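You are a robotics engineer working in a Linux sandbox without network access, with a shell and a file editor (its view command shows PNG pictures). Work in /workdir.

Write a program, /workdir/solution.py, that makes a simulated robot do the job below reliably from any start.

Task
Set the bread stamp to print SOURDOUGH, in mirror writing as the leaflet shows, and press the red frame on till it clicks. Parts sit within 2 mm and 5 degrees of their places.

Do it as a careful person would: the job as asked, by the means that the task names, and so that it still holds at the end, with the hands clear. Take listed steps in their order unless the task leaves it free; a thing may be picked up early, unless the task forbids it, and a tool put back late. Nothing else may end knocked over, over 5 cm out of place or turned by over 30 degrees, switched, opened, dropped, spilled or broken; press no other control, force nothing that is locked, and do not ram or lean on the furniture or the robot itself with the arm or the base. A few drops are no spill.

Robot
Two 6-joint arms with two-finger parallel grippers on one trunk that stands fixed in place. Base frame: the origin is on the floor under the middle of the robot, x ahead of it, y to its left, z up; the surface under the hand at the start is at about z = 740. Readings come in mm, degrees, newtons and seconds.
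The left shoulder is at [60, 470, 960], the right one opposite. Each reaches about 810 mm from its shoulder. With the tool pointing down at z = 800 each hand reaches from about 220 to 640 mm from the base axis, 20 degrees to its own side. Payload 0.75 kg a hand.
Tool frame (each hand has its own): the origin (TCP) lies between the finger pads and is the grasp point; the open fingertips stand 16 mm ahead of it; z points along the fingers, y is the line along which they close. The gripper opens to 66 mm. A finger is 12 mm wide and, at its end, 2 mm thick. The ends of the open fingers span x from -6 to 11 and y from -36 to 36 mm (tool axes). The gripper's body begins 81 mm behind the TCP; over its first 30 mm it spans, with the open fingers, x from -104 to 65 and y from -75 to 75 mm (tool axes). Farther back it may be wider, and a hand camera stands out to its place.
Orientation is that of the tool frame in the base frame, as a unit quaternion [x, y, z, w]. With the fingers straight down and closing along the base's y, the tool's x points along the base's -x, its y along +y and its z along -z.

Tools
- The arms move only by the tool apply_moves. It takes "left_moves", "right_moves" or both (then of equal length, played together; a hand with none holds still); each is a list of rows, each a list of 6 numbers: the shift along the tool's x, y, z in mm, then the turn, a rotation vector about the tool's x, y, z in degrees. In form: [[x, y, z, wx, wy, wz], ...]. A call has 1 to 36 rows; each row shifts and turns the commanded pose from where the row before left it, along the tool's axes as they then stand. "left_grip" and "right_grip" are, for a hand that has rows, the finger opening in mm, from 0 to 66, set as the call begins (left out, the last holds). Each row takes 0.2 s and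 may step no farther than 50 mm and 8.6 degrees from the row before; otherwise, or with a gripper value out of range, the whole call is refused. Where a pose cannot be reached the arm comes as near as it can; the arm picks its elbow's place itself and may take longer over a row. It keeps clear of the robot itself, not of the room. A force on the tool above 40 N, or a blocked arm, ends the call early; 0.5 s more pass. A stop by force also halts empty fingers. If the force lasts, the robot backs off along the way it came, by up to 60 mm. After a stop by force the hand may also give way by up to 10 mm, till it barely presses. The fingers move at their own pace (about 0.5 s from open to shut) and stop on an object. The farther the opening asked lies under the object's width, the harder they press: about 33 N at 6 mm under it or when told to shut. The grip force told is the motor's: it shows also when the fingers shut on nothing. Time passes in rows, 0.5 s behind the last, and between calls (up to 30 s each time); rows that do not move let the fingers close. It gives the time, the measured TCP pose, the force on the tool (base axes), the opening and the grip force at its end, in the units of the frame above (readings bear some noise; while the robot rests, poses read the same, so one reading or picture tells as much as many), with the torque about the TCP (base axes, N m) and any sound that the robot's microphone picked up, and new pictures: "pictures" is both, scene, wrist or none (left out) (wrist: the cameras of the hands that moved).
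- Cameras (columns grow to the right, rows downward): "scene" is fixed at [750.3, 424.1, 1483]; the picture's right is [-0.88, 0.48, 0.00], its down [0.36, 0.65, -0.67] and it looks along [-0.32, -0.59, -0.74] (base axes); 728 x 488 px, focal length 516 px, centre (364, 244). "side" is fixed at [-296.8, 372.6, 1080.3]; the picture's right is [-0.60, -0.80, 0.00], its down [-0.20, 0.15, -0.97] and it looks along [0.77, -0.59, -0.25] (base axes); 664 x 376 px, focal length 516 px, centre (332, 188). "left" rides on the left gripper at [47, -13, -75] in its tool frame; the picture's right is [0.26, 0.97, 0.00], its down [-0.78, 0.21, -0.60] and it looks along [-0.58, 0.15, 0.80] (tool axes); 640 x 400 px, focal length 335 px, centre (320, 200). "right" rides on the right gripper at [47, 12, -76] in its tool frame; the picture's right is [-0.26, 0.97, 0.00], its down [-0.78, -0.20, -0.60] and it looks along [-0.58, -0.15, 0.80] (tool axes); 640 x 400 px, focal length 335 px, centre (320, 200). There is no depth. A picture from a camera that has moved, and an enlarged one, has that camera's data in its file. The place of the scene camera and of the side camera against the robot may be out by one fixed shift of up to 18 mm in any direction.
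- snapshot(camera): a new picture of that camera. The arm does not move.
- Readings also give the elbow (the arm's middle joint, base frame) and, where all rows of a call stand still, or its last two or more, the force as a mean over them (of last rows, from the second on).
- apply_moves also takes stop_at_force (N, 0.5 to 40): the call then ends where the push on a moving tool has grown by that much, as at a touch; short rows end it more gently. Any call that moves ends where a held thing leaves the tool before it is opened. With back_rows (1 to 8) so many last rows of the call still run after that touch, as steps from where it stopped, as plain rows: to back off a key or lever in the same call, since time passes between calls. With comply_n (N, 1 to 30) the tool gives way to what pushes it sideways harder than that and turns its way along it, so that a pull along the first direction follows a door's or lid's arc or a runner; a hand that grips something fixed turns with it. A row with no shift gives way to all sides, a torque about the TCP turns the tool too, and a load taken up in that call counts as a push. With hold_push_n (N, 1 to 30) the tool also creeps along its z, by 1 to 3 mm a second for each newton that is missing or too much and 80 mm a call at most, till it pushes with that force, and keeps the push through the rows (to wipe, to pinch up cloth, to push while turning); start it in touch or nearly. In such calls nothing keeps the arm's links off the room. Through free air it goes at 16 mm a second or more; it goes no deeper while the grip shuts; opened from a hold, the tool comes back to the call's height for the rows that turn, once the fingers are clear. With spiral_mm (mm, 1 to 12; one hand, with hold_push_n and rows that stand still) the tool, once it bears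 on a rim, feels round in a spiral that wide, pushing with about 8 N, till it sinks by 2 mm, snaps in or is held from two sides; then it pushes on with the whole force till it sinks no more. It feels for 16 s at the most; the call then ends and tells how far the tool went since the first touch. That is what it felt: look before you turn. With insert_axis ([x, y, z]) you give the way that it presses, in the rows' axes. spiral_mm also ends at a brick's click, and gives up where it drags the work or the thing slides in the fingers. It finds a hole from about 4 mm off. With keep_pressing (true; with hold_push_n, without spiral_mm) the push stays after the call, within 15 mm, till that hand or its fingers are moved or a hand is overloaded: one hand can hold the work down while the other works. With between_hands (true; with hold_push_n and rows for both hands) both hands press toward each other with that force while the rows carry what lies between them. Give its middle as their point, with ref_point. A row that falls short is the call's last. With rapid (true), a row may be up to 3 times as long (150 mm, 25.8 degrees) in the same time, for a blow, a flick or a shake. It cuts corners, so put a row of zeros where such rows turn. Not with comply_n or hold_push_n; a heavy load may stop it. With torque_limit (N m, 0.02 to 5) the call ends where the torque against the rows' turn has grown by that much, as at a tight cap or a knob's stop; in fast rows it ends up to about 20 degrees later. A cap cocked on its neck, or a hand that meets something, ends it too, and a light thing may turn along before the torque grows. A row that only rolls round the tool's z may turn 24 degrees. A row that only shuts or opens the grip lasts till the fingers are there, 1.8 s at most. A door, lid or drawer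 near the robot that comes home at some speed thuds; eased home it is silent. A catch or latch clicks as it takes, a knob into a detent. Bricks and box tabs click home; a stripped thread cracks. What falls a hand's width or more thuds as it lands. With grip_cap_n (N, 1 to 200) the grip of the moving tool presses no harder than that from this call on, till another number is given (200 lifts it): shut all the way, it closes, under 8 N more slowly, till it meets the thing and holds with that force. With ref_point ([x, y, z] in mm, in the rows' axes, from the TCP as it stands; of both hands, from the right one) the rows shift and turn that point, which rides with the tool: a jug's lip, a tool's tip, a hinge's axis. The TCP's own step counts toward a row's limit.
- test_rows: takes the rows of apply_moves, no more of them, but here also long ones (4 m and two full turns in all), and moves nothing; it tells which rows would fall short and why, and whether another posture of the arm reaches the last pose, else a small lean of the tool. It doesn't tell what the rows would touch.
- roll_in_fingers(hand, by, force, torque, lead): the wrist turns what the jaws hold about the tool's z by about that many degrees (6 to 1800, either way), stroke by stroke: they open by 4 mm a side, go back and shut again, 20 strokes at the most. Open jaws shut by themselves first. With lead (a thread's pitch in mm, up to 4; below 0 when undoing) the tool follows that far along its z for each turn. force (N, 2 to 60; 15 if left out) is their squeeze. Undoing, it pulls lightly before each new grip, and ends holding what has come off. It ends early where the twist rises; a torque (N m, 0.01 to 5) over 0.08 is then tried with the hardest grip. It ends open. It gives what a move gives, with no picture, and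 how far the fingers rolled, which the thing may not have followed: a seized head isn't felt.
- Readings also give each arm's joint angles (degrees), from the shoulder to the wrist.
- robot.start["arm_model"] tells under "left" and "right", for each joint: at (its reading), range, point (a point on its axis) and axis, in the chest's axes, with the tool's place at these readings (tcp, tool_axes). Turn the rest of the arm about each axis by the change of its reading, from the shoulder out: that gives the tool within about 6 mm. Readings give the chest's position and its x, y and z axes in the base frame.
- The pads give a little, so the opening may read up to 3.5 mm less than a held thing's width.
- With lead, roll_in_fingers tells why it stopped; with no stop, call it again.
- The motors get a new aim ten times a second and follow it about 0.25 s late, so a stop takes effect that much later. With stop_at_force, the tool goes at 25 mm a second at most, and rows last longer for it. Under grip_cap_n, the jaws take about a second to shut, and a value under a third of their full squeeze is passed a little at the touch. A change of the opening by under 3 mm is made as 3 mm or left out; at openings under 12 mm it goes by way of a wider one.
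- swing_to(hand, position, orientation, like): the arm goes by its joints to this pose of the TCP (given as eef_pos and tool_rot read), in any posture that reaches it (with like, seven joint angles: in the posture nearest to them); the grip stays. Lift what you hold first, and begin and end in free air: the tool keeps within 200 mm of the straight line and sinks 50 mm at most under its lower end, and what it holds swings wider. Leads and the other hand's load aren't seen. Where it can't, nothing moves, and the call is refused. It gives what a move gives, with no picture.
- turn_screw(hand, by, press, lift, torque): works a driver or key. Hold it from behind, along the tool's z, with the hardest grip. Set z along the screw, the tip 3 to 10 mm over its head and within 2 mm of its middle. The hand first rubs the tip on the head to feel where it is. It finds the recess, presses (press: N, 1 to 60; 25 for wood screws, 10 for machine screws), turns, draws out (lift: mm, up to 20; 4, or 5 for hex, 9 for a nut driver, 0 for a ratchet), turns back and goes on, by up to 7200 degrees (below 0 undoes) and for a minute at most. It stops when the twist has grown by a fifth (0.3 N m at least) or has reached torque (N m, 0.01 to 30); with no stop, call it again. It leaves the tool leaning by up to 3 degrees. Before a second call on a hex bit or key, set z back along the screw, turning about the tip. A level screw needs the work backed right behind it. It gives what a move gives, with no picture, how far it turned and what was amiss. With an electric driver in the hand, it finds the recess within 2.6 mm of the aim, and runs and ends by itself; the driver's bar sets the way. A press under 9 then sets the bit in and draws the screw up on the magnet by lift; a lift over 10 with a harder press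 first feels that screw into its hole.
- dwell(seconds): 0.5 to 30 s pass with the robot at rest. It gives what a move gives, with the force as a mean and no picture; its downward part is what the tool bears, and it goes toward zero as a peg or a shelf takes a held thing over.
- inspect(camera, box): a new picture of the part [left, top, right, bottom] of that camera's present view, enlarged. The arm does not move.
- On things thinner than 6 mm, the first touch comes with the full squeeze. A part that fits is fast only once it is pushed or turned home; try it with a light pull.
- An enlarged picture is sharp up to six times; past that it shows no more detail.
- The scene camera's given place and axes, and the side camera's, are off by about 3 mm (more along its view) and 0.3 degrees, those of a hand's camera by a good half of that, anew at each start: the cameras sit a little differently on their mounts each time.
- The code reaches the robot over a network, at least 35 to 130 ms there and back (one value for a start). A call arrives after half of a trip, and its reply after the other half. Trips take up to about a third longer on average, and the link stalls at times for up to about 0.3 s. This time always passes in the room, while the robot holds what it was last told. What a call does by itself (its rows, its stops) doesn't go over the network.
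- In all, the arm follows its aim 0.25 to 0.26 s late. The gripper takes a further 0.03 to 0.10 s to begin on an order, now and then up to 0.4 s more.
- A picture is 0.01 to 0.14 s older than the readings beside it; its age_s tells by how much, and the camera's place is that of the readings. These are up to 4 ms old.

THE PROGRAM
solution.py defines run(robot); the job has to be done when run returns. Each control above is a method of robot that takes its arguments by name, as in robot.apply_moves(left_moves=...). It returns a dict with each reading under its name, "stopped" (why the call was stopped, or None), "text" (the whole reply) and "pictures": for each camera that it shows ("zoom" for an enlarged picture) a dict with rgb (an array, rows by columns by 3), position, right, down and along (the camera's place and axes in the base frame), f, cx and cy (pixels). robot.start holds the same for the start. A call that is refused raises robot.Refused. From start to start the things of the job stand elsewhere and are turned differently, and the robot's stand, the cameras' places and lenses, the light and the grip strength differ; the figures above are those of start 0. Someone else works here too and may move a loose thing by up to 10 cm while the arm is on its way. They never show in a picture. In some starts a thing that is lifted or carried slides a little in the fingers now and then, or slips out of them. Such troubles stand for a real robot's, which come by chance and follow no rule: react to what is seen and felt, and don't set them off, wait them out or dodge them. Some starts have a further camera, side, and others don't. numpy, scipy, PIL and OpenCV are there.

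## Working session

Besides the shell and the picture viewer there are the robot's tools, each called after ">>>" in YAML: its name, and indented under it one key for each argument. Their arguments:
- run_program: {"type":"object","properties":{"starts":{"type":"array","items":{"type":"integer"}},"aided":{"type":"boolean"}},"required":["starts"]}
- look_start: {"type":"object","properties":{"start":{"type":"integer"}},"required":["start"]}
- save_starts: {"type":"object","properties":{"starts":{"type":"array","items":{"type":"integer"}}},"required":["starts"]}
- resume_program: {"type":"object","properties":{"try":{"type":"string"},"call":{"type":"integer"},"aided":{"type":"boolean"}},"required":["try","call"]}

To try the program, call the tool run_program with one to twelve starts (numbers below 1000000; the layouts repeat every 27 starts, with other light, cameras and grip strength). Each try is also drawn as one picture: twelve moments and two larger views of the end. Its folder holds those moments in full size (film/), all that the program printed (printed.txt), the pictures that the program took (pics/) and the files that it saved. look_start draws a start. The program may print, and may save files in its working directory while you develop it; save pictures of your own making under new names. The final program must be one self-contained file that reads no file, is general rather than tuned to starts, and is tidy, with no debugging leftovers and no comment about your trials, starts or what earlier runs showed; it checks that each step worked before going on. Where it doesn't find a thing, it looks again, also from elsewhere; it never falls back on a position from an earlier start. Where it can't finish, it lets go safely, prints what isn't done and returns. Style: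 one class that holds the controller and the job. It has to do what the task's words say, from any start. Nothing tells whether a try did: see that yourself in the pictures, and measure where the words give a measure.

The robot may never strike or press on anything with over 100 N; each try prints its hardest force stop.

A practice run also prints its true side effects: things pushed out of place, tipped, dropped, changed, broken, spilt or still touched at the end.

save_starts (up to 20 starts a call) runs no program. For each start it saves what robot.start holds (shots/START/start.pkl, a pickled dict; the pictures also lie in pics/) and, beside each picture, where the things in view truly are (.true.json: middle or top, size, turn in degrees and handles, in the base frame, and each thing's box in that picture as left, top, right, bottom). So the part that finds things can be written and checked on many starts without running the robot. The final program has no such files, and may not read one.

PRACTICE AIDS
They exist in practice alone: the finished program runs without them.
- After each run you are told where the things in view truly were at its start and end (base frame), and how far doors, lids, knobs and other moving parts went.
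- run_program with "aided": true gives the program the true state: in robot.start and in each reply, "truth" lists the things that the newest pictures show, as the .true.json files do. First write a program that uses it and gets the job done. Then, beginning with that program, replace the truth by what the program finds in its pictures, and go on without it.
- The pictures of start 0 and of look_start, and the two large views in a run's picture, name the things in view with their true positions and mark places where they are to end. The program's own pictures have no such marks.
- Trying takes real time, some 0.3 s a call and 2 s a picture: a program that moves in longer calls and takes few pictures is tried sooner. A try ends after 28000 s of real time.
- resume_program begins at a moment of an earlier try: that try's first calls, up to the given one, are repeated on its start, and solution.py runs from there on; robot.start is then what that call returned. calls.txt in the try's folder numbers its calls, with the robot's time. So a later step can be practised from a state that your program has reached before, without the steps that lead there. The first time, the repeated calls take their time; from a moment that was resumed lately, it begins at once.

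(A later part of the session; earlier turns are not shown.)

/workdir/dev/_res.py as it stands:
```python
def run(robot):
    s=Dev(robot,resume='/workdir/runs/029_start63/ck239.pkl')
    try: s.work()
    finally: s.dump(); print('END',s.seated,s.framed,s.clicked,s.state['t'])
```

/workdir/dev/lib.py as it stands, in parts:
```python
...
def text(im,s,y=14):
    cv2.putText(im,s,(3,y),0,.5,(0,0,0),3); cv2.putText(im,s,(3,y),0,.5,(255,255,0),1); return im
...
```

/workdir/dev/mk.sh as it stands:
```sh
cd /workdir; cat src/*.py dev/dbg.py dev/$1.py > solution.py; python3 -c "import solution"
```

```bash
cd /workdir && sed -n 1320,1740p solution.py
```

```text
        points = outline @ np.swapaxes(places[:, :3, :3], 1, 2) + places[:, None, :3, 3]
        taken = CELL * ndimage.distance_transform_edt(self.keep_out == TABLE_Z)
        room = np.minimum(distance_to(points, self.parts(part)), map_values(taken, points)).min(1)
        room = np.minimum(room, points[..., 0].min(1) - 245)
        return places[room > 28], 0.5 * np.clip(1 - room[room > 28] / 60, 0, 1)

    def plan_relay(self, part, grasps, goals):
        """A move to a free place from which a part can be taken to a goal with ease."""
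        grasps, grasp_costs = grasps
        places, costs = self.free_places(part)
        onward = np.min([self.reach_costs(hand, places, grasps) + self.reach_costs(hand, goals, grasps).min(0)
                         + grasp_costs for hand in HANDS], axis=(0, 2))
        costs = costs + onward + norm(places[:, :2, 3] - goals[0][:2, 3]) / 1500
        good = costs < costs.min(initial=np.inf) + 1.0
        return self.plan(part, MOVING[kind_of(part)], places[good], costs[good], False)

    def bring(self, parts, grasps, goals, fit):
        """Fit one of these parts at one of the goals, or first move it to where that can be done."""
        plans = [(self.plan(part, grasps, goals, np.zeros(len(goals)), True), part, fit) for part in parts]
        if min(plan[0][0] for plan in plans) > RELAY_COST:
            for part in parts:
                cost, *move = self.plan_relay(part, grasps, goals)
                plans.append(((cost + RELAY_COST, *move), part, self.put_down))
        (cost, hand, grasp, place), part, finish = min(plans, key=lambda plan: plan[0][0])
        if hand is None:
            self.lose(part)
            raise RuntimeError(f"no way found to take the {kind_of(part)}")
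        self.failures.append((hand, grasp))
        self.take(hand, part, grasp)
        finish(hand, place)
        self.failures = [] if finish == fit else self.failures[:-1]

    # ------------------------------------------------------------ taking and leaving

    def forget(self, part):
        self.letters = [other for other in self.letters if other is not part]
        self.frame = None if part is self.frame else self.frame

    def lose(self, part):
        """Have a part searched for."""
        self.forget(part)
        self.missing = part

    def sight(self, hand, part, rough):
        """Look closely at a loose part and bring its pose up to date."""
        guess, name, fallen = part["pose"], part["name"], "fallen" in part
        if name == "frame":
            view, pivot = self.view(hand), carry(inv(guess), self.pose(hand)[:3, 3]) * (1, 0, 0)
            pose, score = fit_frame(view, guess, pivot, (3, 1.5 + 1.5 * fallen))
            if rough or score < 0.5:
                pose = (locate_fallen_frame(view, guess, pivot) if fallen
                        else locate_slab(view, frame_edges, guess, pivot))
        else:
            span = 24 if rough else 6
            view = self.view(hand, carry(guess, box((-14 - span, 14 + span), (-14 - span, 14 + span), (0, GLYPH_TOP))))
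            pose = (read_letter(view, guess, span, name) or (None, None))[1]
        if pose is None or not (fallen or self.is_level(hand, pose, 0.0)):
            self.lose(part)
            raise RuntimeError(f"the {name} is not where it was")
        if not fallen:
            pose = flat(self.level(hand, pose, 0.0) @ pose)
        part["pose"] = pose = facing(pose, guess) if name in SYMMETRIC else pose
        if norm(twist(inv(guess) @ pose)[3:]) > 15:
            raise RuntimeError(f"the {name} has been turned")

    def take(self, hand, part, grasp):
        """Come down on a part by sight, grip it and lift it."""
        def tool_at(height):
            return part["pose"] @ shift(z=height) @ grasp

        above = tool_at(HOVER * (1 + grasp[2, 2])) @ shift(z=-HOVER)
        if part is self.frame:
            above = self.vantages(hand, above, carry(part["pose"], FRAME_TOP[:, :3]), opening_for(part, grasp))[0]
        self.travel(hand, above, opening_for(part, grasp))
        self.sight(hand, part, True)
        self.move(hand, tool_at(HOVER - 10), tool_at(26), step=15)
        self.sight(hand, part, False)
        if norm((inv(part["pose"]) @ (self.pose(hand) - tool_at(0)))[:2, 3]) > 5:
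            self.move(hand, tool_at(21), step=6)
        self.nudge(hand, tool_at(14), tool_at(0), step=5)
        if (np.abs((inv(tool_at(0)) @ self.pose(hand))[:3, 3]) > (2.0, 2.0, 1.8)).any():
            self.nudge(hand, tool_at(0))
        self.set_grip(hand, 0)
        if not -6 < self.width(hand) - span_of(part, grasp) < 2:
            self.let_go(hand, opening_for(part, grasp))
            raise RuntimeError(f"the fingers did not close well on the {part['name']}")
        self.forget(part)
        self.load = {"name": part["name"], "hand": hand, "grip": inv(self.pose(hand)) @ part["pose"]}
        self.load["grip"][1, 3] = inv(grasp)[1, 3]
        self.move(hand, shift(z=30) @ self.pose(hand), step=10)
        self.check_load()

    def load_pose(self):
        return self.pose(self.load["hand"]) @ self.load["grip"]

    def check_load(self):
        """Make sure that the carried part has not slipped out."""
        if self.width(self.load["hand"]) < 6:
            self.missing, self.load = {"name": self.load["name"], "pose": self.load_pose()}, None
            self.unchecked = list(self.spares)
            raise RuntimeError(f"the {self.missing['name']} is not in the fingers")

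    def sight_load(self, view):
        """Bring up to date how the carried part sits in the fingers. Tells whether it could be made out."""
        guess, name = self.load_pose(), self.load["name"]
        stamp = solids(self.block["pose"], stamp_shapes(len(self.seated)), 1.0)
        if name == "frame":
            pivot = inv(self.load["grip"])[:3, 3] * (1, 0, 0)
            pose, score = fit_frame(view, guess, pivot, (4, 3), stamp)
        else:
            pose, score = fit_letter(view, name, guess, (3, 2.5), (2.5, 1.0, 0.5), stamp)
            if score < 0.65 and (found := read_letter(view, guess, 9, name)):
                pose, score = facing(found[1], guess) if name in SYMMETRIC else found[1], 1.0
        if score > 0.45:
            self.load["grip"] = inv(self.pose(self.load["hand"])) @ pose
        return score > 0.45

    def let_go(self, hand, opening=None):
        """Take the push off, open, and draw the fingers off the part and up."""
        off = 20 * (self.load_pose()[:3, 2] if self.load else UP)
        self.move(hand, self.pose(hand))
        self.load = None
        self.set_grip(hand, opening or self.width(hand) + 13)
        self.move(hand, shift(*off) @ self.pose(hand), shift(*off[:2], HOVER) @ self.pose(hand), step=12)

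    def put_down(self, hand, place):
        """Lower the carried part till the table holds it back, and let it go."""
        part = {"name": self.load["name"], "pose": place}
        self.travel(hand, shift(z=35) @ place @ inv(self.load["grip"]))
        self.check_load()
        self.sight_load(self.view(hand, None if part["name"] == "frame" else carry(self.load_pose(), GLYPH_BOX * 2)))
        goal = place @ inv(self.load["grip"])
        self.move(hand, shift(z=12) @ goal, step=12)
        for _ in range(5):
            height = (self.pose(hand) - goal)[2, 3]
            self.nudge(hand, shift(z=height - 8) @ goal)
            if (self.pose(hand) - goal)[2, 3] > height - 4.5:
                self.rise[hand] -= (self.pose(hand) - goal)[2, 3]
                break
        self.let_go(hand)
        if part["name"] == "frame":
            self.frame = part
        else:
            self.letters.append(part)

    def put_aside(self):
        """Put the carried part on a free place nearby."""
        hand, grasp = self.load["hand"], inv(self.load["grip"])
        places, costs = self.free_places(self.load)
        costs += self.reach_costs(hand, places, grasp[None])[:, 0] + norm((places - self.pose(hand))[:, :2, 3]) / 300
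        for place in places[np.argsort(costs)[:np.isfinite(costs).sum()]]:
            if self.crowding(place @ grasp, self.width(hand) + 13, self.parts()) < 1:
                return self.put_down(hand, place)
        raise RuntimeError(f"no free place for the {self.load['name']}")

    # ------------------------------------------------------------ putting the stamp together

    def sight_block(self, hand, view, along, guess=None):
        """Bring the block's pose up to date from a close picture of it round a place along its length.
        The letters that show well in their pockets are no longer in doubt."""
        pose = self.block["pose"] if guess is None else guess
        blockers = self.blockers() + (solids(pose, SHAPES["frame"], 1.5) if self.framed else [])
        pose, score, samples = fit_part(view, self.block_model, pose, (along, 0, 0), (5, 1.5), (6, 2, 0.6), blockers)
        if score < 0.55 and guess is None:
            found = locate_slab(view, self.block_model, self.block["pose"], (along, 0, 0), blockers)
            if found is not None:
                return self.sight_block(hand, view, along, found)
        if score < 0.45 or len(samples) < 30 or not self.is_level(hand, pose, BLOCK[2]):
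            self.missing = self.block
            raise RuntimeError("the block cannot be made out")
        self.block["pose"] = flat(self.level(hand, pose, BLOCK[2]) @ pose, BLOCK[2])
        self.doubted -= set(np.flatnonzero(letter_scores(samples) > 0.45))

    def sight_pocket(self, hand, index):
        """Look closely at the block round one of its pockets."""
        around = carry(self.block["pose"], box(pocket_x(index) + np.array([-45, 45]), (-32, 32), (0, 18)))
        self.sight_block(hand, self.view(hand, around), pocket_x(index))

    def approach_block(self, hand, vantages, along, opening=None):
        """Go to the block and find it anew, from one of these poses."""
        for vantage in vantages:
            self.travel(hand, vantage, opening)
            view = self.view(hand)
            if self.load:
                self.check_load()
                self.sight_load(view)
            for guess in [self.block["pose"]] + self.block_guesses(view):
                pose = locate_slab(view, self.block_model, guess, (along, 0, 0), self.blockers())
                if pose is not None and self.is_level(hand, pose, BLOCK[2]):
                    self.sight_block(hand, view, along, pose)
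                    return
        self.missing = self.block
        raise RuntimeError("the block is not where it was")

    def insert(self, hand, goal):
        """Lower the carried part to its seat on the block, looking and correcting on the way."""
        seat = inv(self.block["pose"]) @ goal
        is_frame = self.load["name"] == "frame"
        entry = BODY[2] - POCKET_DEPTH if is_frame else POCKET_DEPTH
        half_x, half_y = WINDOW if is_frame else FOOT[:2]
        corners = box((-half_x, half_x), (-half_y, half_y), (0,))
        away = 0.0 if is_frame else -1.0        # from the letter before, which a touch on its top would tip

        def tool_at(height, aside=0.0):
            return self.block["pose"] @ shift(aside, 0, height) @ seat @ inv(self.load["grip"])

        def look():
            """How high the part's corners are over the seat, and how far the worst lies beside it."""
            self.check_load()
            around = np.vstack([carry(self.load_pose(), GLYPH_BOX * 1.4),
                                carry(self.block["pose"] @ seat, box((-35, 35), (-30, 30), (8, 8)))])
            view = self.view(hand, None if is_frame else around)
            if not self.sight_load(view):
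                raise RuntimeError(f"the {self.load['name']} cannot be made out in the fingers")
            self.sight_block(hand, view, seat[0, 3])
            off = carry(inv(self.block["pose"] @ seat) @ self.load_pose(), corners) - corners
            return off[:, 2].mean(), np.abs(off[:, :2]).max()

        stretch = range(-90, 91, 15) if is_frame else seat[0, 3] + np.arange(-10, 51, 10)
        landmarks = carry(self.block["pose"], box(stretch, range(-30, 31, 15), (0, 15)))
        self.approach_block(hand, self.vantages(hand, tool_at(entry + 55), landmarks), seat[0, 3])
        if not np.isfinite(strain(tool_at(0), self.shoulder[hand])):
            raise RuntimeError(f"the place of the {self.load['name']} is out of reach")
        for _ in range(8):
            if norm((tool_at(0) - self.pose(hand))[:2, 3]) < 55:
                break
            self.move(hand, between(self.pose(hand), tool_at(entry + 45), 55)[0])
            look()
        self.move(hand, tool_at(entry + 43, 3 * away), tool_at(entry + 34, 3 * away), step=15)
        look()
        self.move(hand, tool_at(entry + 30, 2 * away), tool_at(entry + 10, away), step=6)
        pushes = rubs = 0
        for _ in range(16):
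            height, miss = look()
            if height < 2.0 + 1.5 * is_frame:
                return
            if height > entry + 16 or pushes > 3:
                break
            if height < entry - 1.9:                                    # it has gone in
                if pushes:
                    self.wiggle(hand, 4.0)
                self.nudge(hand, tool_at(-2), step=2.5)
                pushes += 1
            elif miss < 1.2 and height > entry + 0.5:                   # it is right over the opening
                self.nudge(hand, tool_at(entry - 4), step=2.5)
                rubs = 0
            elif miss < 1.7 and height < entry + 0.5 and rubs < 2:      # it bears on the rim
                if rubs:
                    self.nudge(hand, tool_at(entry - 6), step=2.5)
                self.wiggle(hand, 7.0)
                rubs += 1
            elif miss < 4.5:
                self.nudge(hand, tool_at(entry + 3))
            else:
                self.move(hand, tool_at(entry + 8), step=6)
        raise RuntimeError(f"the {self.load['name']} would not go into its place")

    def set_letter(self, hand, goal):
        index = len(self.seated)
        self.insert(hand, goal)
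        self.seated += WORD[index]
        self.doubted.add(index)
        self.let_go(hand)
        self.sight_pocket(hand, index)

    def check_pocket(self):
        """Look from several sides at a letter in the block that is in doubt."""
        index = min(self.doubted)
        place = self.block["pose"] @ pocket_pose(index)
        hand, grasp = self.easiest(place, FITTING["letter"])
        landmarks = carry(place, box((-20, 0, 20), (-20, 0, 20), [GLYPH_TOP]))
        for vantage in self.vantages(hand, shift(z=HOVER) @ place @ grasp, landmarks, 66):
            self.approach_block(hand, [vantage], pocket_x(index), 66)
            self.sight_pocket(hand, index)
            if index not in self.doubted:
                return
        self.seated, self.doubted = WORD[:index], set()
        raise RuntimeError(f"the {WORD[index]} does not sit in its pocket")

    def next_letter(self):
        name = WORD[len(self.seated)]
        while len(self.loose(name)) < WORD[len(self.seated):].count(name):
            self.seek(name)
        goal = self.block["pose"] @ pocket_pose(len(self.seated))
        goals = [goal, goal @ turn(z=180)] if name in SYMMETRIC else [goal]
        self.bring(self.loose(name), FITTING["letter"], goals, self.set_letter)

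    def lay_frame(self, hand, goal):
        """Lay the carried frame round the letters, if it is the right way up."""
        self.sight_load(self.view(hand))
        end = carry(facing(self.load_pose(), self.pose(hand)), box((-FRAME[0] - 5, -65), (-27, 27), (0, FRAME[2])))
        self.upside_down = shows_underside(self.view(hand, end), self.load_pose())
        if self.upside_down:
            raise RuntimeError("the frame is upside down")
        self.clicked = False
        self.insert(hand, goal)
        self.let_go(hand)
        self.framed = True

    def turn_over(self, hand, place):
        """Stand the frame on its edge, reach over it and draw it on over with the fingertips."""
        self.put_down(hand, place)
        self.lose(self.frame)
        self.upside_down = False
        above = self.pose(hand)
        beyond, lower = shift(*-56 * place[:2, 2]) @ above, shift(z=19 - HOVER)
        self.move(hand, beyond, lower @ beyond, lower @ above, above, step=10)

    def fetch_frame(self):
        if self.frame is None:
            self.seek("frame")
        if self.upside_down:
            places = [place @ stand for place in self.free_places(self.frame)[0] for stand in ON_EDGE]
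            self.bring([self.frame], TURNING, places, self.turn_over)
        else:
            goals = [self.block["pose"], self.block["pose"] @ turn(z=180)]
            self.bring([self.frame], FITTING["frame"], goals, self.lay_frame)

    def press_frame(self):
        """Push the frame home with a fingertip on each of its rails."""
        hand, touch = self.easiest(self.block["pose"], PRESSES)
        vantages = [shift(z=HOVER + extra) @ self.block["pose"] @ touch for extra in (0, 50)]
        self.approach_block(hand, vantages, 0, WINDOW[1] + FRAME[1] - 2)
        goal = self.block["pose"] @ touch
        self.move(hand, shift(z=HOVER - 10) @ goal, shift(z=20) @ goal, step=12)
        for _ in range(3):
            self.sight_block(hand, self.view(hand), 0)
            goal = self.block["pose"] @ touch
            if abs((inv(goal) @ self.pose(hand))[1, 3]) < 2.5:
                break
            self.nudge(hand, shift(z=16) @ goal)
        self.nudge(hand, shift(z=10) @ goal, shift(z=-4) @ goal)
        for force in (25, 30, 30):
            if not self.clicked:
                self.note(self.robot.apply_moves(**{hand + "_moves": [[0.0] * 6] * 6}, hold_push_n=force,
                                                 insert_axis=(-self.pose(hand)[2, :3]).tolist()))
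        self.withdraw(hand)
        if not self.clicked:
            raise RuntimeError("the frame has not clicked")

    def put_back(self):
        """Look at a spare letter, and take it back to its place if it has been knocked away."""
        spare = self.unchecked.pop()
        name, place = spare["name"], spare["pose"]
        self.letters = [letter for letter in self.letters if letter["name"] != name]
        self.seek(name, place[:3, 3])
        off = twist(inv(place) @ self.loose(name)[0]["pose"])
        if (norm(off[:2]) > 30 or abs(off[5]) > 18) and distance_to(place[:3, 3], [self.block]) > 25:
            self.unchecked.append(spare)
            self.bring(self.loose(name), MOVING["letter"], [place], self.put_down)

    # ------------------------------------------------------------ the job

    def withdraw(self, hand):
        """Take a hand straight up."""
        self.anchor(hand)
        self.move(hand, shift(z=np.clip(TRAVEL_Z - self.pose(hand)[2, 3], 0, HOVER)) @ self.pose(hand), step=12)

    def step(self):
        """Do the next thing that is to be done."""
        if self.block is None:
            self.survey()
        elif self.missing:
            part, self.missing = self.missing, None
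            self.seek(part["name"], part["pose"][:3, 3])
        elif self.load:
            self.check_load()
            self.doubted = set(range(len(self.seated)))
            self.put_aside()
        elif self.doubted:
            self.check_pocket()
        elif self.seated != WORD:
            self.next_letter()
        elif not self.framed:
            self.fetch_frame()
        elif not self.clicked:
            self.press_frame()
        else:
            self.put_back()

    def attempt(self, action, *arguments):
        """Tells whether an action went through."""
        try:
            action(*arguments)
        except Exception as trouble:
            print("Setback:", trouble)
            return False
        return True

    def work(self):
        setbacks = []                   # the stage that the job was at, for each
        for _ in range(MOST_STEPS):
            stage = self.seated, self.framed, self.clicked
            if (self.framed and self.clicked and not self.unchecked) or setbacks.count(stage) > MOST_SETBACKS:
                break
            if not self.attempt(self.step):
                setbacks.append(stage)
        self.finish()

    def finish(self):
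        """Put down whatever is still held, take the hands away and tell how the job stands."""
        for _ in range(3):
            if self.load:
                self.attempt(self.put_aside)
        for hand in HANDS:
            if not self.attempt(self.park, hand):
                self.attempt(self.park, hand)
        if self.seated != WORD:
            print(f"Not done: the letters {WORD[len(self.seated):]} are not set, and the frame is not on.")
        elif not (self.framed and self.clicked):
            print("Not done: the letters are set, but the frame has not clicked home.")
        else:
            print(f"Done: the stamp prints {WORD}, and the frame has clicked home.")


def run(robot):
    StampSetter(robot).work()
```

```bash
cd /workdir && cat dev/res.sh; echo ----; cut -c1-170 runs/042_start107/calls.txt | head -150; ls runs/042_start107/pics | head -200 | tr '\n' ' '
```

```text
# res.sh <run> <call>
printf "def run(robot):\n    s=Dev(robot,resume='/workdir/runs/$1/ck%03d.pkl')\n    try: s.work()\n    finally: s.dump(); print('END',s.seated,s.framed,s.clicked,s.state['t'])\n" $2 > /workdir/dev/_res.py
sh /workdir/dev/mk.sh _res
----
1 1.4 s swing_to
2 4.8 s apply_moves
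3 5.5 s swing_to
4 7.9 s apply_moves
5 8.0 s snapshot
6 8.9 s inspect
7 9.1 s inspect
8 9.2 s inspect
9 9.4 s inspect
10 14.3 s swing_to
11 18.4 s apply_moves
12 18.4 s snapshot
13 19.5 s inspect
14 19.7 s inspect
15 20.2 s inspect
16 20.6 s inspect
17 20.7 s inspect
18 20.9 s inspect
19 21.0 s inspect
20 22.1 s swing_to
21 28.2 s apply_moves
22 28.2 s snapshot
23 28.7 s inspect
24 29.7 s swing_to
25 32.3 s apply_moves
26 33.1 s swing_to
27 36.3 s apply_moves
28 36.4 s snapshot
29 37.1 s inspect
30 37.4 s inspect
31 38.4 s swing_to
32 41.6 s apply_moves
33 42.4 s swing_to
34 46.6 s apply_moves
35 46.7 s snapshot
36 47.3 s inspect
37 47.8 s inspect
38 48.7 s swing_to
39 52.2 s apply_moves
40 52.2 s snapshot
41 53.2 s inspect
42 53.4 s inspect
43 53.5 s inspect
44 53.7 s inspect
45 54.0 s inspect
46 54.3 s inspect
47 54.5 s inspect
48 55.0 s inspect
49 56.0 s swing_to
50 60.0 s apply_moves
51 60.1 s snapshot
52 61.5 s swing_to
53 65.9 s apply_moves
54 66.0 s inspect
55 68.1 s apply_moves
56 68.1 s inspect
57 70.4 s apply_moves
58 71.8 s apply_moves
59 73.4 s apply_moves
60 74.3 s swing_to
61 79.5 s apply_moves
62 79.5 s snapshot
63 82.2 s apply_moves
64 82.3 s inspect
65 84.2 s apply_moves
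66 84.2 s inspect
67 86.3 s apply_moves
68 86.4 s inspect
69 87.8 s apply_moves
70 87.9 s inspect
71 89.1 s apply_moves
72 89.2 s inspect
73 90.9 s apply_moves
74 91.0 s inspect
75 95.1 s apply_moves
76 95.2 s inspect
77 96.6 s apply_moves
78 96.7 s inspect
79 98.0 s apply_moves
80 99.3 s apply_moves
81 101.3 s apply_moves
82 101.4 s inspect
83 102.3 s swing_to
84 108.7 s apply_moves
85 108.8 s inspect
86 110.7 s apply_moves
87 110.8 s inspect
88 113.1 s apply_moves
89 114.4 s apply_moves
90 116.0 s apply_moves
91 116.8 s swing_to
92 123.3 s apply_moves
93 123.4 s snapshot
94 126.5 s apply_moves
95 126.6 s inspect
96 128.5 s apply_moves
97 128.6 s inspect
98 130.6 s apply_moves
99 130.7 s inspect
100 133.0 s apply_moves
101 133.1 s inspect
102 137.1 s apply_moves
103 137.2 s inspect
104 138.8 s apply_moves
105 138.9 s inspect
106 140.2 s apply_moves
107 141.6 s apply_moves
108 143.5 s apply_moves
109 143.6 s inspect
110 144.6 s swing_to
111 152.4 s apply_moves
112 154.8 s apply_moves
113 154.9 s inspect
114 156.6 s apply_moves
115 156.6 s inspect
116 158.9 s apply_moves
117 160.3 s apply_moves
118 161.8 s apply_moves
119 162.7 s swing_to
120 170.5 s apply_moves
121 172.9 s apply_moves
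122 173.1 s snapshot
123 176.5 s apply_moves
124 176.6 s inspect
125 178.4 s apply_moves
126 178.5 s inspect
127 180.6 s apply_moves
128 180.6 s inspect
129 182.1 s apply_moves
130 182.2 s inspect
131 183.9 s apply_moves
132 183.9 s inspect
133 185.6 s apply_moves
134 185.7 s inspect
135 187.0 s apply_moves
136 188.3 s apply_moves
137 190.3 s apply_moves
138 190.4 s inspect
139 191.8 s swing_to
140 197.4 s apply_moves
141 197.5 s inspect
142 199.6 s apply_moves
143 199.7 s inspect
144 201.1 s apply_moves
145 203.1 s apply_moves
146 204.5 s apply_moves
147 206.1 s apply_moves
148 206.9 s swing_to
149 213.1 s apply_moves
150 213.2 s snapshot
000_left.json 000_left.png 000_right.json 000_right.png 000_scene.json 000_scene.png 000_side.json 000_side.png 006_right.json 006_right.png 007_zoom.json 007_zoom.png 008_zoom.json 008_zoom.png 009_zoom.json 009_zoom.png 010_zoom.json 010_zoom.png 014_right.json 014_right.png 015_zoom.json 015_zoom.png 017_zoom.json 017_zoom.png 018_zoom.json 018_zoom.png 019_zoom.json 019_zoom.png 020_zoom.json 020_zoom.png 021_zoom.json 021_zoom.png 022_zoom.json 022_zoom.png 026_right.json 026_right.png 027_zoom.json 027_zoom.png 033_left.json 033_left.png 034_zoom.json 034_zoom.png 035_zoom.json 035_zoom.png 042_right.json 042_right.png 043_zoom.json 043_zoom.png 044_zoom.json 044_zoom.png 048_right.json 048_right.png 049_zoom.json 049_zoom.png 050_zoom.json 050_zoom.png 051_zoom.json 051_zoom.png 052_zoom.json 052_zoom.png 053_zoom.json 053_zoom.png 054_zoom.json 054_zoom.png 055_zoom.json 055_zoom.png 056_zoom.json 056_zoom.png 060_right.json 060_right.png 064_zoom.json 064_zoom.png 066_zoom.json 066_zoom.png 074_right.json 074_right.png 076_zoom.json 076_zoom.png 078_zoom.json 078_zoom.png 081_zoom.json 081_zoom.png 083_zoom.json 083_zoom.png 085_zoom.json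 085_zoom.png 087_zoom.json 087_zoom.png 090_zoom.json 090_zoom.png 092_zoom.json 092_zoom.png 097_zoom.json 097_zoom.png 101_zoom.json 101_zoom.png 103_zoom.json 103_zoom.png 111_right.json 111_right.png 113_zoom.json 113_zoom.png 115_zoom.json 115_zoom.png 118_zoom.json 118_zoom.png 120_zoom.json 120_zoom.png 122_zoom.json 122_zoom.png 125_zoom.json 125_zoom.png 129_zoom.json 129_zoom.png 134_zoom.json 134_zoom.png 136_zoom.json 136_zoom.png 145_right.json 145_right.png 147_zoom.json 147_zoom.png 149_zoom.json 149_zoom.png 152_zoom.json 152_zoom.png 154_zoom.json 154_zoom.png 156_zoom.json 156_zoom.png 158_zoom.json 158_zoom.png 163_zoom.json 163_zoom.png 166_zoom.json 166_zoom.png 168_zoom.json 168_zoom.png 177_right.json 177_right.png 179_zoom.json 179_zoom.png 181_zoom.json 181_zoom.png 183_zoom.json 183_zoom.png 185_zoom.json 185_zoom.png 187_zoom.json 187_zoom.png 190_zoom.json 190_zoom.png 192_zoom.json 192_zoom.png 196_zoom.json 196_zoom.png 200_zoom.json 200_zoom.png 202_zoom.json 202_zoom.png 210_right.json 210_right.png 212_zoom.json 212_zoom.png 214_zoom.json 214_zoom.png 216_zoom.json 216_zoom.png 218_zoom.json 218_zoom.png 220_zoom.json 220_zoom.png 223_zoom.json 223_zoom.png 225_zoom.json 225_zoom.png 227_zoom.json 227_zoom.png 229_zoom.json 229_zoom.png 233_zoom.json 233_zoom.png 239_zoom.json 239_zoom.png 241_zoom.json 241_zoom.png 249_zoom.json 249_zoom.png 261_zoom.json 261_zoom.png 263_zoom.json 263_zoom.png 271_right.json 271_right.png 273_zoom.json 273_zoom.png 275_zoom.json 275_zoom.png 277_zoom.json 277_zoom.png 
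```

View /workdir/runs/042_start107/film.png

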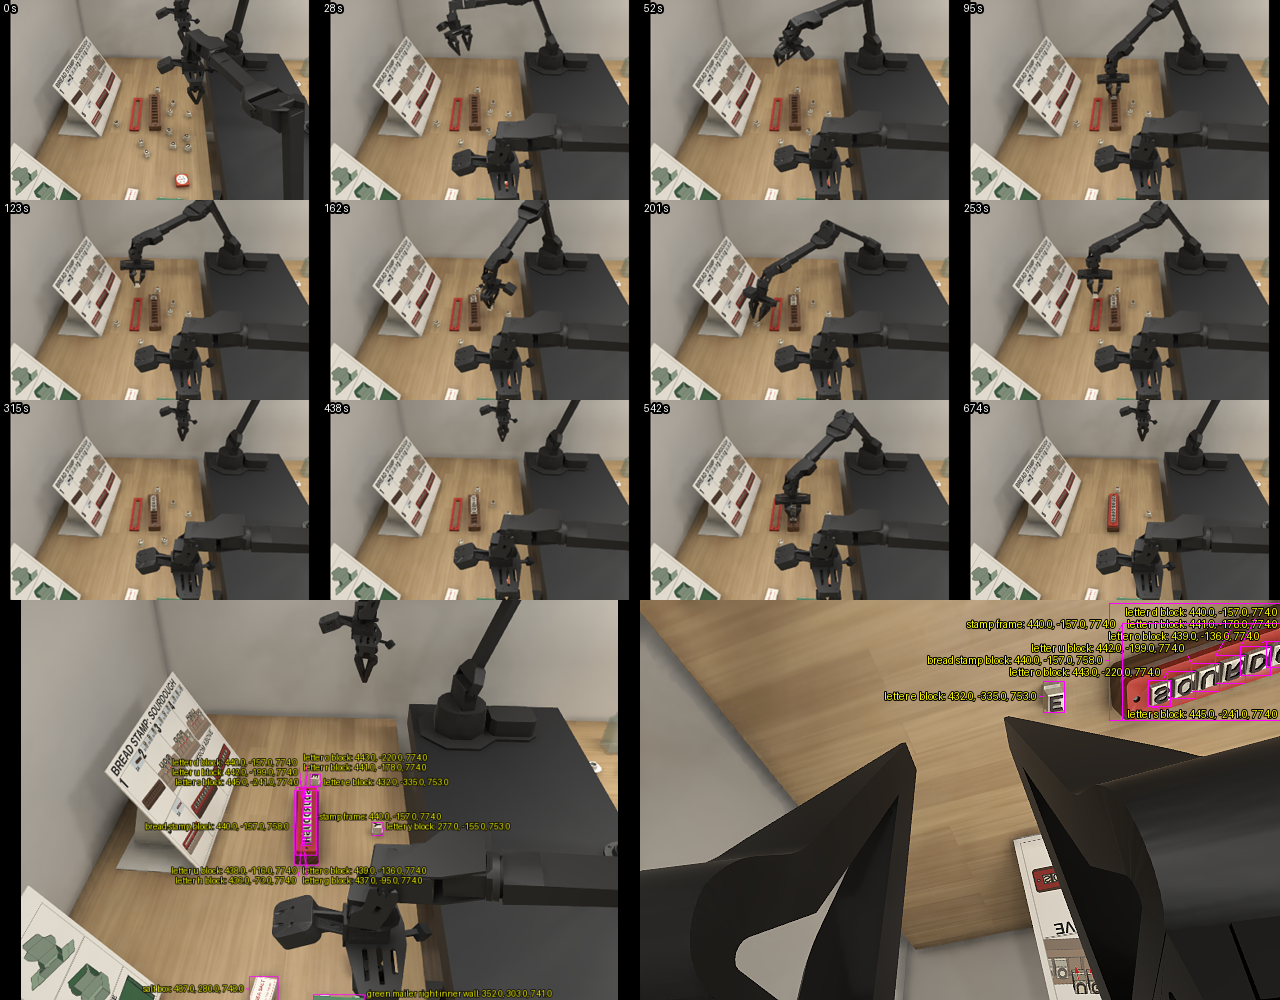

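```bash
cd /workdir && sed -n 150,420p runs/042_start107/calls.txt | awk '{printf "%s:%s:%s  ", $1,$2,substr($4,1,4)} END {print ""}'; ls runs/042_start107/pics/*.png | xargs -n1 basename | awk -F_ '$1>277' | tr '\n' ' '
```

```text
150:213.2:snap  151:216.7:appl  152:216.8:insp  153:218.4:appl  154:218.5:insp  155:220.6:appl  156:220.7:insp  157:222.3:appl  158:222.4:insp  159:223.6:appl  160:223.7:insp  161:225.4:appl  162:225.5:insp  163:226.9:appl  164:227.0:insp  165:228.3:appl  166:229.7:appl  167:231.6:appl  168:231.7:insp  169:232.7:swin  170:238.3:appl  171:238.3:insp  172:240.3:appl  173:240.3:insp  174:242.6:appl  175:243.8:appl  176:245.2:appl  177:246.7:appl  178:247.6:swin  179:253.2:appl  180:253.3:snap  181:258.1:appl  182:258.2:insp  183:260.1:appl  184:260.2:insp  185:262.3:appl  186:262.4:insp  187:263.9:appl  188:263.9:insp  189:265.2:appl  190:265.3:insp  191:266.6:appl  192:266.6:insp  193:268.6:appl  194:268.6:insp  195:272.7:appl  196:272.8:insp  197:274.2:appl  198:274.3:insp  199:275.6:appl  200:277.0:appl  201:279.0:appl  202:279.1:insp  203:280.6:swin  204:284.3:appl  205:285.0:swin  206:289.1:appl  207:289.1:insp  208:290.9:appl  209:291.0:insp  210:293.2:appl  211:294.4:appl  212:295.8:appl  213:297.4:appl  214:298.2:swin  215:300.6:appl  216:300.7:insp  217:302.3:appl  218:303.9:appl  219:305.5:appl  220:306.6:appl  221:308.0:appl  222:310.0:appl  223:310.8:swin  224:314.8:appl  225:315.6:swin  226:320.1:appl  227:320.1:insp  228:322.0:appl  229:322.1:insp  230:324.2:appl  231:325.3:appl  232:326.7:appl  233:328.3:appl  234:329.1:swin  235:334.4:appl  236:334.5:snap  237:339.2:appl  238:339.3:insp  239:341.2:appl  240:341.5:insp  241:343.6:appl  242:343.6:insp  243:346.0:appl  244:346.1:insp  245:350.2:appl  246:350.2:insp  247:351.5:appl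  248:352.9:appl  249:354.9:appl  250:354.9:insp  251:355.9:swin  252:361.6:appl  253:361.6:insp  254:363.0:swin  255:365.7:appl  256:365.8:snap  257:366.6:insp  258:366.7:insp  259:367.7:swin  260:369.7:appl  261:369.8:snap  262:370.5:insp  263:370.6:insp  264:370.8:insp  265:370.9:insp  266:371.9:swin  267:374.3:appl  268:374.4:snap  269:374.9:insp  270:375.1:insp  271:376.0:swin  272:377.8:appl  273:377.9:snap  274:378.6:insp  275:378.8:insp  276:379.7:swin  277:383.7:appl  278:383.8:snap  279:384.4:insp  280:384.6:insp  281:384.7:insp  282:384.9:insp  283:385.9:swin  284:389.1:appl  285:389.1:snap  286:389.8:insp  287:390.7:swin  288:393.4:appl  289:394.1:swin  290:399.4:appl  291:399.4:snap  292:400.2:insp  293:400.4:insp  294:401.4:swin  295:406.4:appl  296:407.1:swin  297:409.6:appl  298:409.6:snap  299:410.3:insp  300:410.7:insp  301:411.6:swin  302:414.9:appl  303:414.9:snap  304:415.7:insp  305:415.8:insp  306:417.0:swin  307:421.2:appl  308:422.0:swin  309:426.2:appl  310:426.3:snap  311:427.1:insp  312:427.2:insp  313:428.3:swin  314:431.3:appl  315:431.4:snap  316:432.3:insp  317:433.4:swin  318:438.4:appl  319:439.1:swin  320:441.8:appl  321:441.8:snap  322:443.1:swin  323:450.1:appl  324:450.2:snap  325:450.9:insp  326:451.1:insp  327:452.1:swin  328:456.1:appl  329:456.1:snap  330:457.5:swin  331:462.9:appl  332:463.0:insp  333:464.9:appl  334:465.0:insp  335:467.2:appl  336:468.6:appl  337:470.2:appl  338:471.0:swin  339:473.8:appl  340:473.9:snap  341:478.9:appl  342:478.9:insp  343:481.1:appl  344:481.2:insp  345:483.3:appl  346:483.4:insp  347:485.0:appl  348:485.1:insp  349:486.4:appl  350:486.4:insp  351:487.8:appl  352:487.9:insp  353:489.8:appl  354:489.9:insp  355:494.0:appl  356:494.1:insp  357:495.8:appl  358:495.9:insp  359:497.2:appl  360:498.6:appl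  361:500.6:appl  362:500.7:insp  363:501.6:swin  364:506.0:appl  365:506.1:insp  366:508.0:appl  367:508.1:insp  368:510.4:appl  369:511.7:appl  370:513.3:appl  371:514.2:swin  372:518.6:appl  373:518.6:snap  374:523.3:appl  375:523.4:insp  376:525.3:appl  377:525.4:insp  378:527.5:appl  379:527.5:insp  380:529.9:appl  381:530.0:insp  382:531.5:appl  383:531.6:insp  384:532.9:appl  385:533.0:insp  386:534.9:appl  387:535.0:insp  388:539.1:appl  389:539.2:insp  390:540.7:appl  391:540.8:insp  392:542.0:appl  393:543.4:appl  394:545.4:appl  395:545.5:insp  396:546.4:swin  397:550.2:appl  398:551.1:swin  399:555.3:appl  400:555.4:insp  401:557.9:appl  402:557.9:insp  403:560.1:appl  404:561.5:appl  405:563.0:appl  406:563.9:swin  407:568.5:appl  408:568.5:snap  409:574.5:appl  410:574.6:insp  411:576.6:appl  412:576.6:insp  413:578.8:appl  414:578.8:insp  415:580.3:appl  416:580.4:insp  417:582.2:appl  418:582.3:insp  419:583.6:appl  420:583.6:insp  
279_zoom.png 281_zoom.png 286_zoom.png 289_zoom.png 292_right.png 293_zoom.png 294_zoom.png 297_right.png 298_zoom.png 299_zoom.png 300_zoom.png 301_zoom.png 305_right.png 306_zoom.png 307_zoom.png 310_right.png 311_zoom.png 312_zoom.png 315_right.png 316_zoom.png 317_zoom.png 318_zoom.png 319_zoom.png 322_right.png 323_zoom.png 329_left.png 330_zoom.png 331_zoom.png 336_right.png 337_zoom.png 338_zoom.png 342_right.png 343_zoom.png 344_zoom.png 349_left.png 350_zoom.png 351_zoom.png 354_left.png 355_zoom.png 361_right.png 364_right.png 365_zoom.png 366_zoom.png 369_right.png 373_zoom.png 375_zoom.png 381_right.png 383_zoom.png 385_zoom.png 387_zoom.png 389_zoom.png 391_zoom.png 394_zoom.png 396_zoom.png 398_zoom.png 400_zoom.png 404_zoom.png 407_zoom.png 409_zoom.png 416_right.png 418_zoom.png 420_zoom.png 422_zoom.png 424_zoom.png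 426_zoom.png 428_zoom.png 430_zoom.png 432_zoom.png 434_zoom.png 439_zoom.png 444_zoom.png 446_zoom.png 452_left.png 455_zoom.png 457_zoom.png 459_zoom.png 461_zoom.png 463_zoom.png 465_zoom.png 467_zoom.png 469_zoom.png 473_zoom.png 478_right.png 481_right.png 486_right.png 487_zoom.png 490_right.png 493_right.png 495_right.png 497_right.png 499_right.png 502_right.png 504_right.png 506_right.png 512_right.png 514_right.png 
```

```bash
cd /workdir && python3 - <<'E'
from PIL import Image, ImageDraw
import glob
names="289_zoom 292_right 297_right 305_right 310_right 315_right 322_right 329_left 336_right 342_right 349_left 354_left 361_right 364_right 369_right 373_zoom".split()
W,H=480,300
sheet=Image.new("RGB",(4*W,4*H))
for k,n in enumerate(names):
    im=Image.open(f"runs/042_start107/pics/{n}.png").convert("RGB").resize((W,H))
    ImageDraw.Draw(im).text((4,4),n,fill=(255,255,0))
    sheet.paste(im,((k%4)*W,(k//4)*H))
sheet.save("/tmp/s107.png")
E
```

```text
(no output)
```

View /tmp/s107.png

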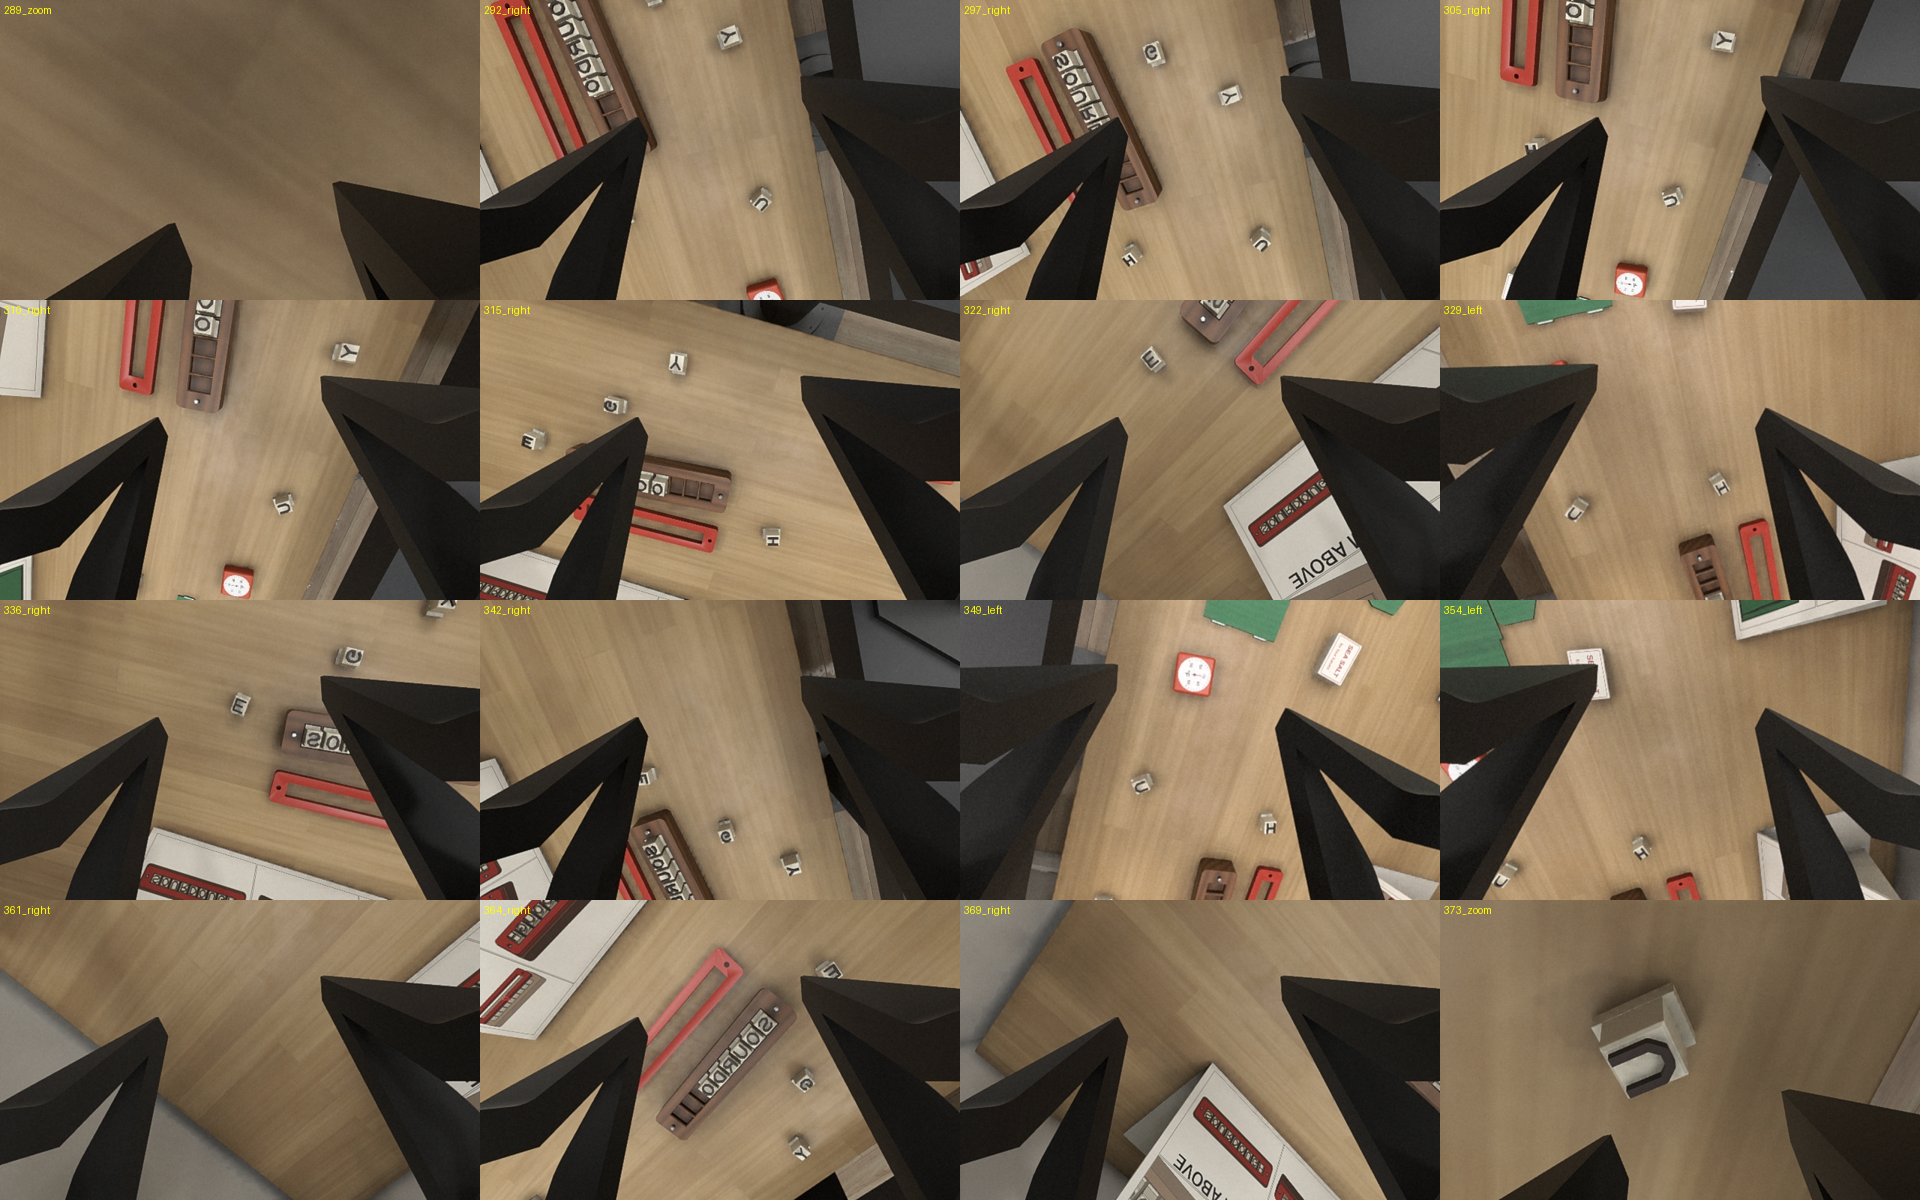

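```bash
cd /workdir && python3 - <<'E'
from PIL import Image, ImageDraw
names="000_scene 006_right 014_right 026_right 033_left 042_right 048_right 060_right".split()
W,H=480,300
sheet=Image.new("RGB",(4*W,2*H))
for k,n in enumerate(names):
    im=Image.open(f"runs/042_start107/pics/{n}.png").convert("RGB").resize((W,H))
    ImageDraw.Draw(im).text((4,4),n,fill=(255,255,0))
    sheet.paste(im,((k%4)*W,(k//4)*H))
sheet.save("/tmp/s107b.png")
E
for r in runs/0[2-4]*; do if [ -f $r/printed.txt ]; then grep -h -i "setback\|not done" $r/printed.txt | sed "s|^|$(basename $r) |"; fi; done | cut -c1-150
```

```text
021_start5 Setback: the D would not go into its place
021_start5 Setback: the fingers did not close well on the O
022_start10 Setback: the U is not where it was
022_start10 Setback: the block is not where it was
022_start10 Setback: the block cannot be found
022_start10 Setback: the block cannot be found
022_start10 Setback: the block cannot be found
022_start10 Setback: the block cannot be found
022_start10 Setback: the block cannot be found
022_start10 Setback: the block cannot be found
022_start10 Setback: the block cannot be found
022_start10 Setback: the block cannot be found
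022_start10 Setback: the block cannot be found
022_start10 Setback: the block cannot be found
022_start10 Setback: the block cannot be found
022_start10 Not done: the letters UGH are not set, and the frame is not on.
022_start32 Setback: the O is not where it was
022_start32 Setback: the O is not where it was
022_start6 Setback: the O is not where it was
022_start6 Setback: the O cannot be made out in the fingers
022_start6 Setback: no way found to take the frame
022_start6 Setback: no way found to take the frame
022_start6 Setback: no way found to take the frame
022_start6 Setback: no way found to take the frame
022_start6 Setback: no way found to take the frame
022_start6 Setback: no way found to take the frame
022_start6 Setback: no way found to take the frame
022_start6 Setback: no way found to take the frame
022_start6 Setback: no way found to take the frame
022_start6 Setback: no way found to take the frame
022_start6 Setback: no way found to take the frame
022_start6 Not done: the letters are set, but the frame has not clicked home.
022_start7 Setback: the S is not where it was
022_start9 Setback: the O is not where it was
024_start39 Setback: the U would not go into its place
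024_start40 Setback: the S is not where it was
024_start42 Setback: the S would not go into its place
024_start42 Setback: the D would not go into its place
024_start42 Setback: the D would not go into its place
024_start42 Setback: the D would not go into its place
024_start42 Setback: the frame is not where it was
024_start42 Setback: the frame is not where it was
024_start42 Setback: the frame is not where it was
024_start42 Setback: the frame is not where it was
024_start42 Setback: the frame is not where it was
024_start42 Setback: the frame is not where it was
024_start42 Setback: the frame is not where it was
024_start42 Setback: the frame is not where it was
024_start42 Setback: the frame is not where it was
024_start42 Not done: the letters are set, but the frame has not clicked home.
024_start43 Setback: the S is not where it was
024_start43 Setback: the O is not where it was
024_start44 Setback: the block is not where it was
024_start44 Setback: the block is not where it was
024_start44 Setback: the block is not where it was
024_start44 Setback: the block is not where it was
024_start44 Setback: the block is not where it was
024_start44 Setback: the block is not where it was
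024_start44 Setback: the block is not where it was
024_start44 Setback: the block is not where it was
024_start44 Setback: the block is not where it was
024_start44 Setback: the block is not where it was
024_start44 Setback: the block is not where it was
024_start44 Setback: the block is not where it was
024_start44 Setback: the block is not where it was
024_start44 Not done: the letters UGH are not set, and the frame is not on.
024_start45 Setback: the block is not where it was
024_start45 Setback: the block is not where it was
024_start45 Setback: the right arm was stopped: stopped in row 15 (right hand): the held thing left the tool; the commanded pose is now the measured o
024_start45 Setback: the frame is not in the fingers
024_start45 Setback: the frame has not clicked
024_start45 Setback: the frame has not clicked
024_start45 Setback: the frame has not clicked
024_start45 Setback: the frame has not clicked
024_start45 Setback: the frame has not clicked
024_start45 Setback: the frame has not clicked
024_start45 Setback: the frame has not clicked
024_start45 Setback: the frame has not clicked
024_start45 Setback: the frame has not clicked
024_start45 Not done: the letters are set, but the frame has not clicked home.
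025_start42 Not done: the letters are set, but the frame has not clicked home.
029_start61 Not done: the letters are set, but the frame has not clicked home.
029_start63 Not done: the letters are set, but the frame has not clicked home.
029_start66 Not done: the letters are set, but the frame has not clicked home.
030_start61 Not done: the letters are set, but the frame has not clicked home.
031_start61 Not done: the letters are set, but the frame has not clicked home.
032_start66 Not done: the letters are set, but the frame has not clicked home.
039_start63 Not done: the letters RDOUGH are not set, and the frame is not on.
042_start104 Setback: the frame would not go into its place
042_start106 Setback: the U is not where it was
042_start107 Setback: the U is not where it was
042_start107 Setback: the U cannot be found
042_start5016 Setback: the G is not where it was
042_start5016 Setback: the right arm was stopped: stopped in row 7 (right hand): the held thing left the tool; the commanded pose is now the measured 
042_start5016 Setback: the frame is not in the fingers
042_start6018 Setback: the H is not where it was
```

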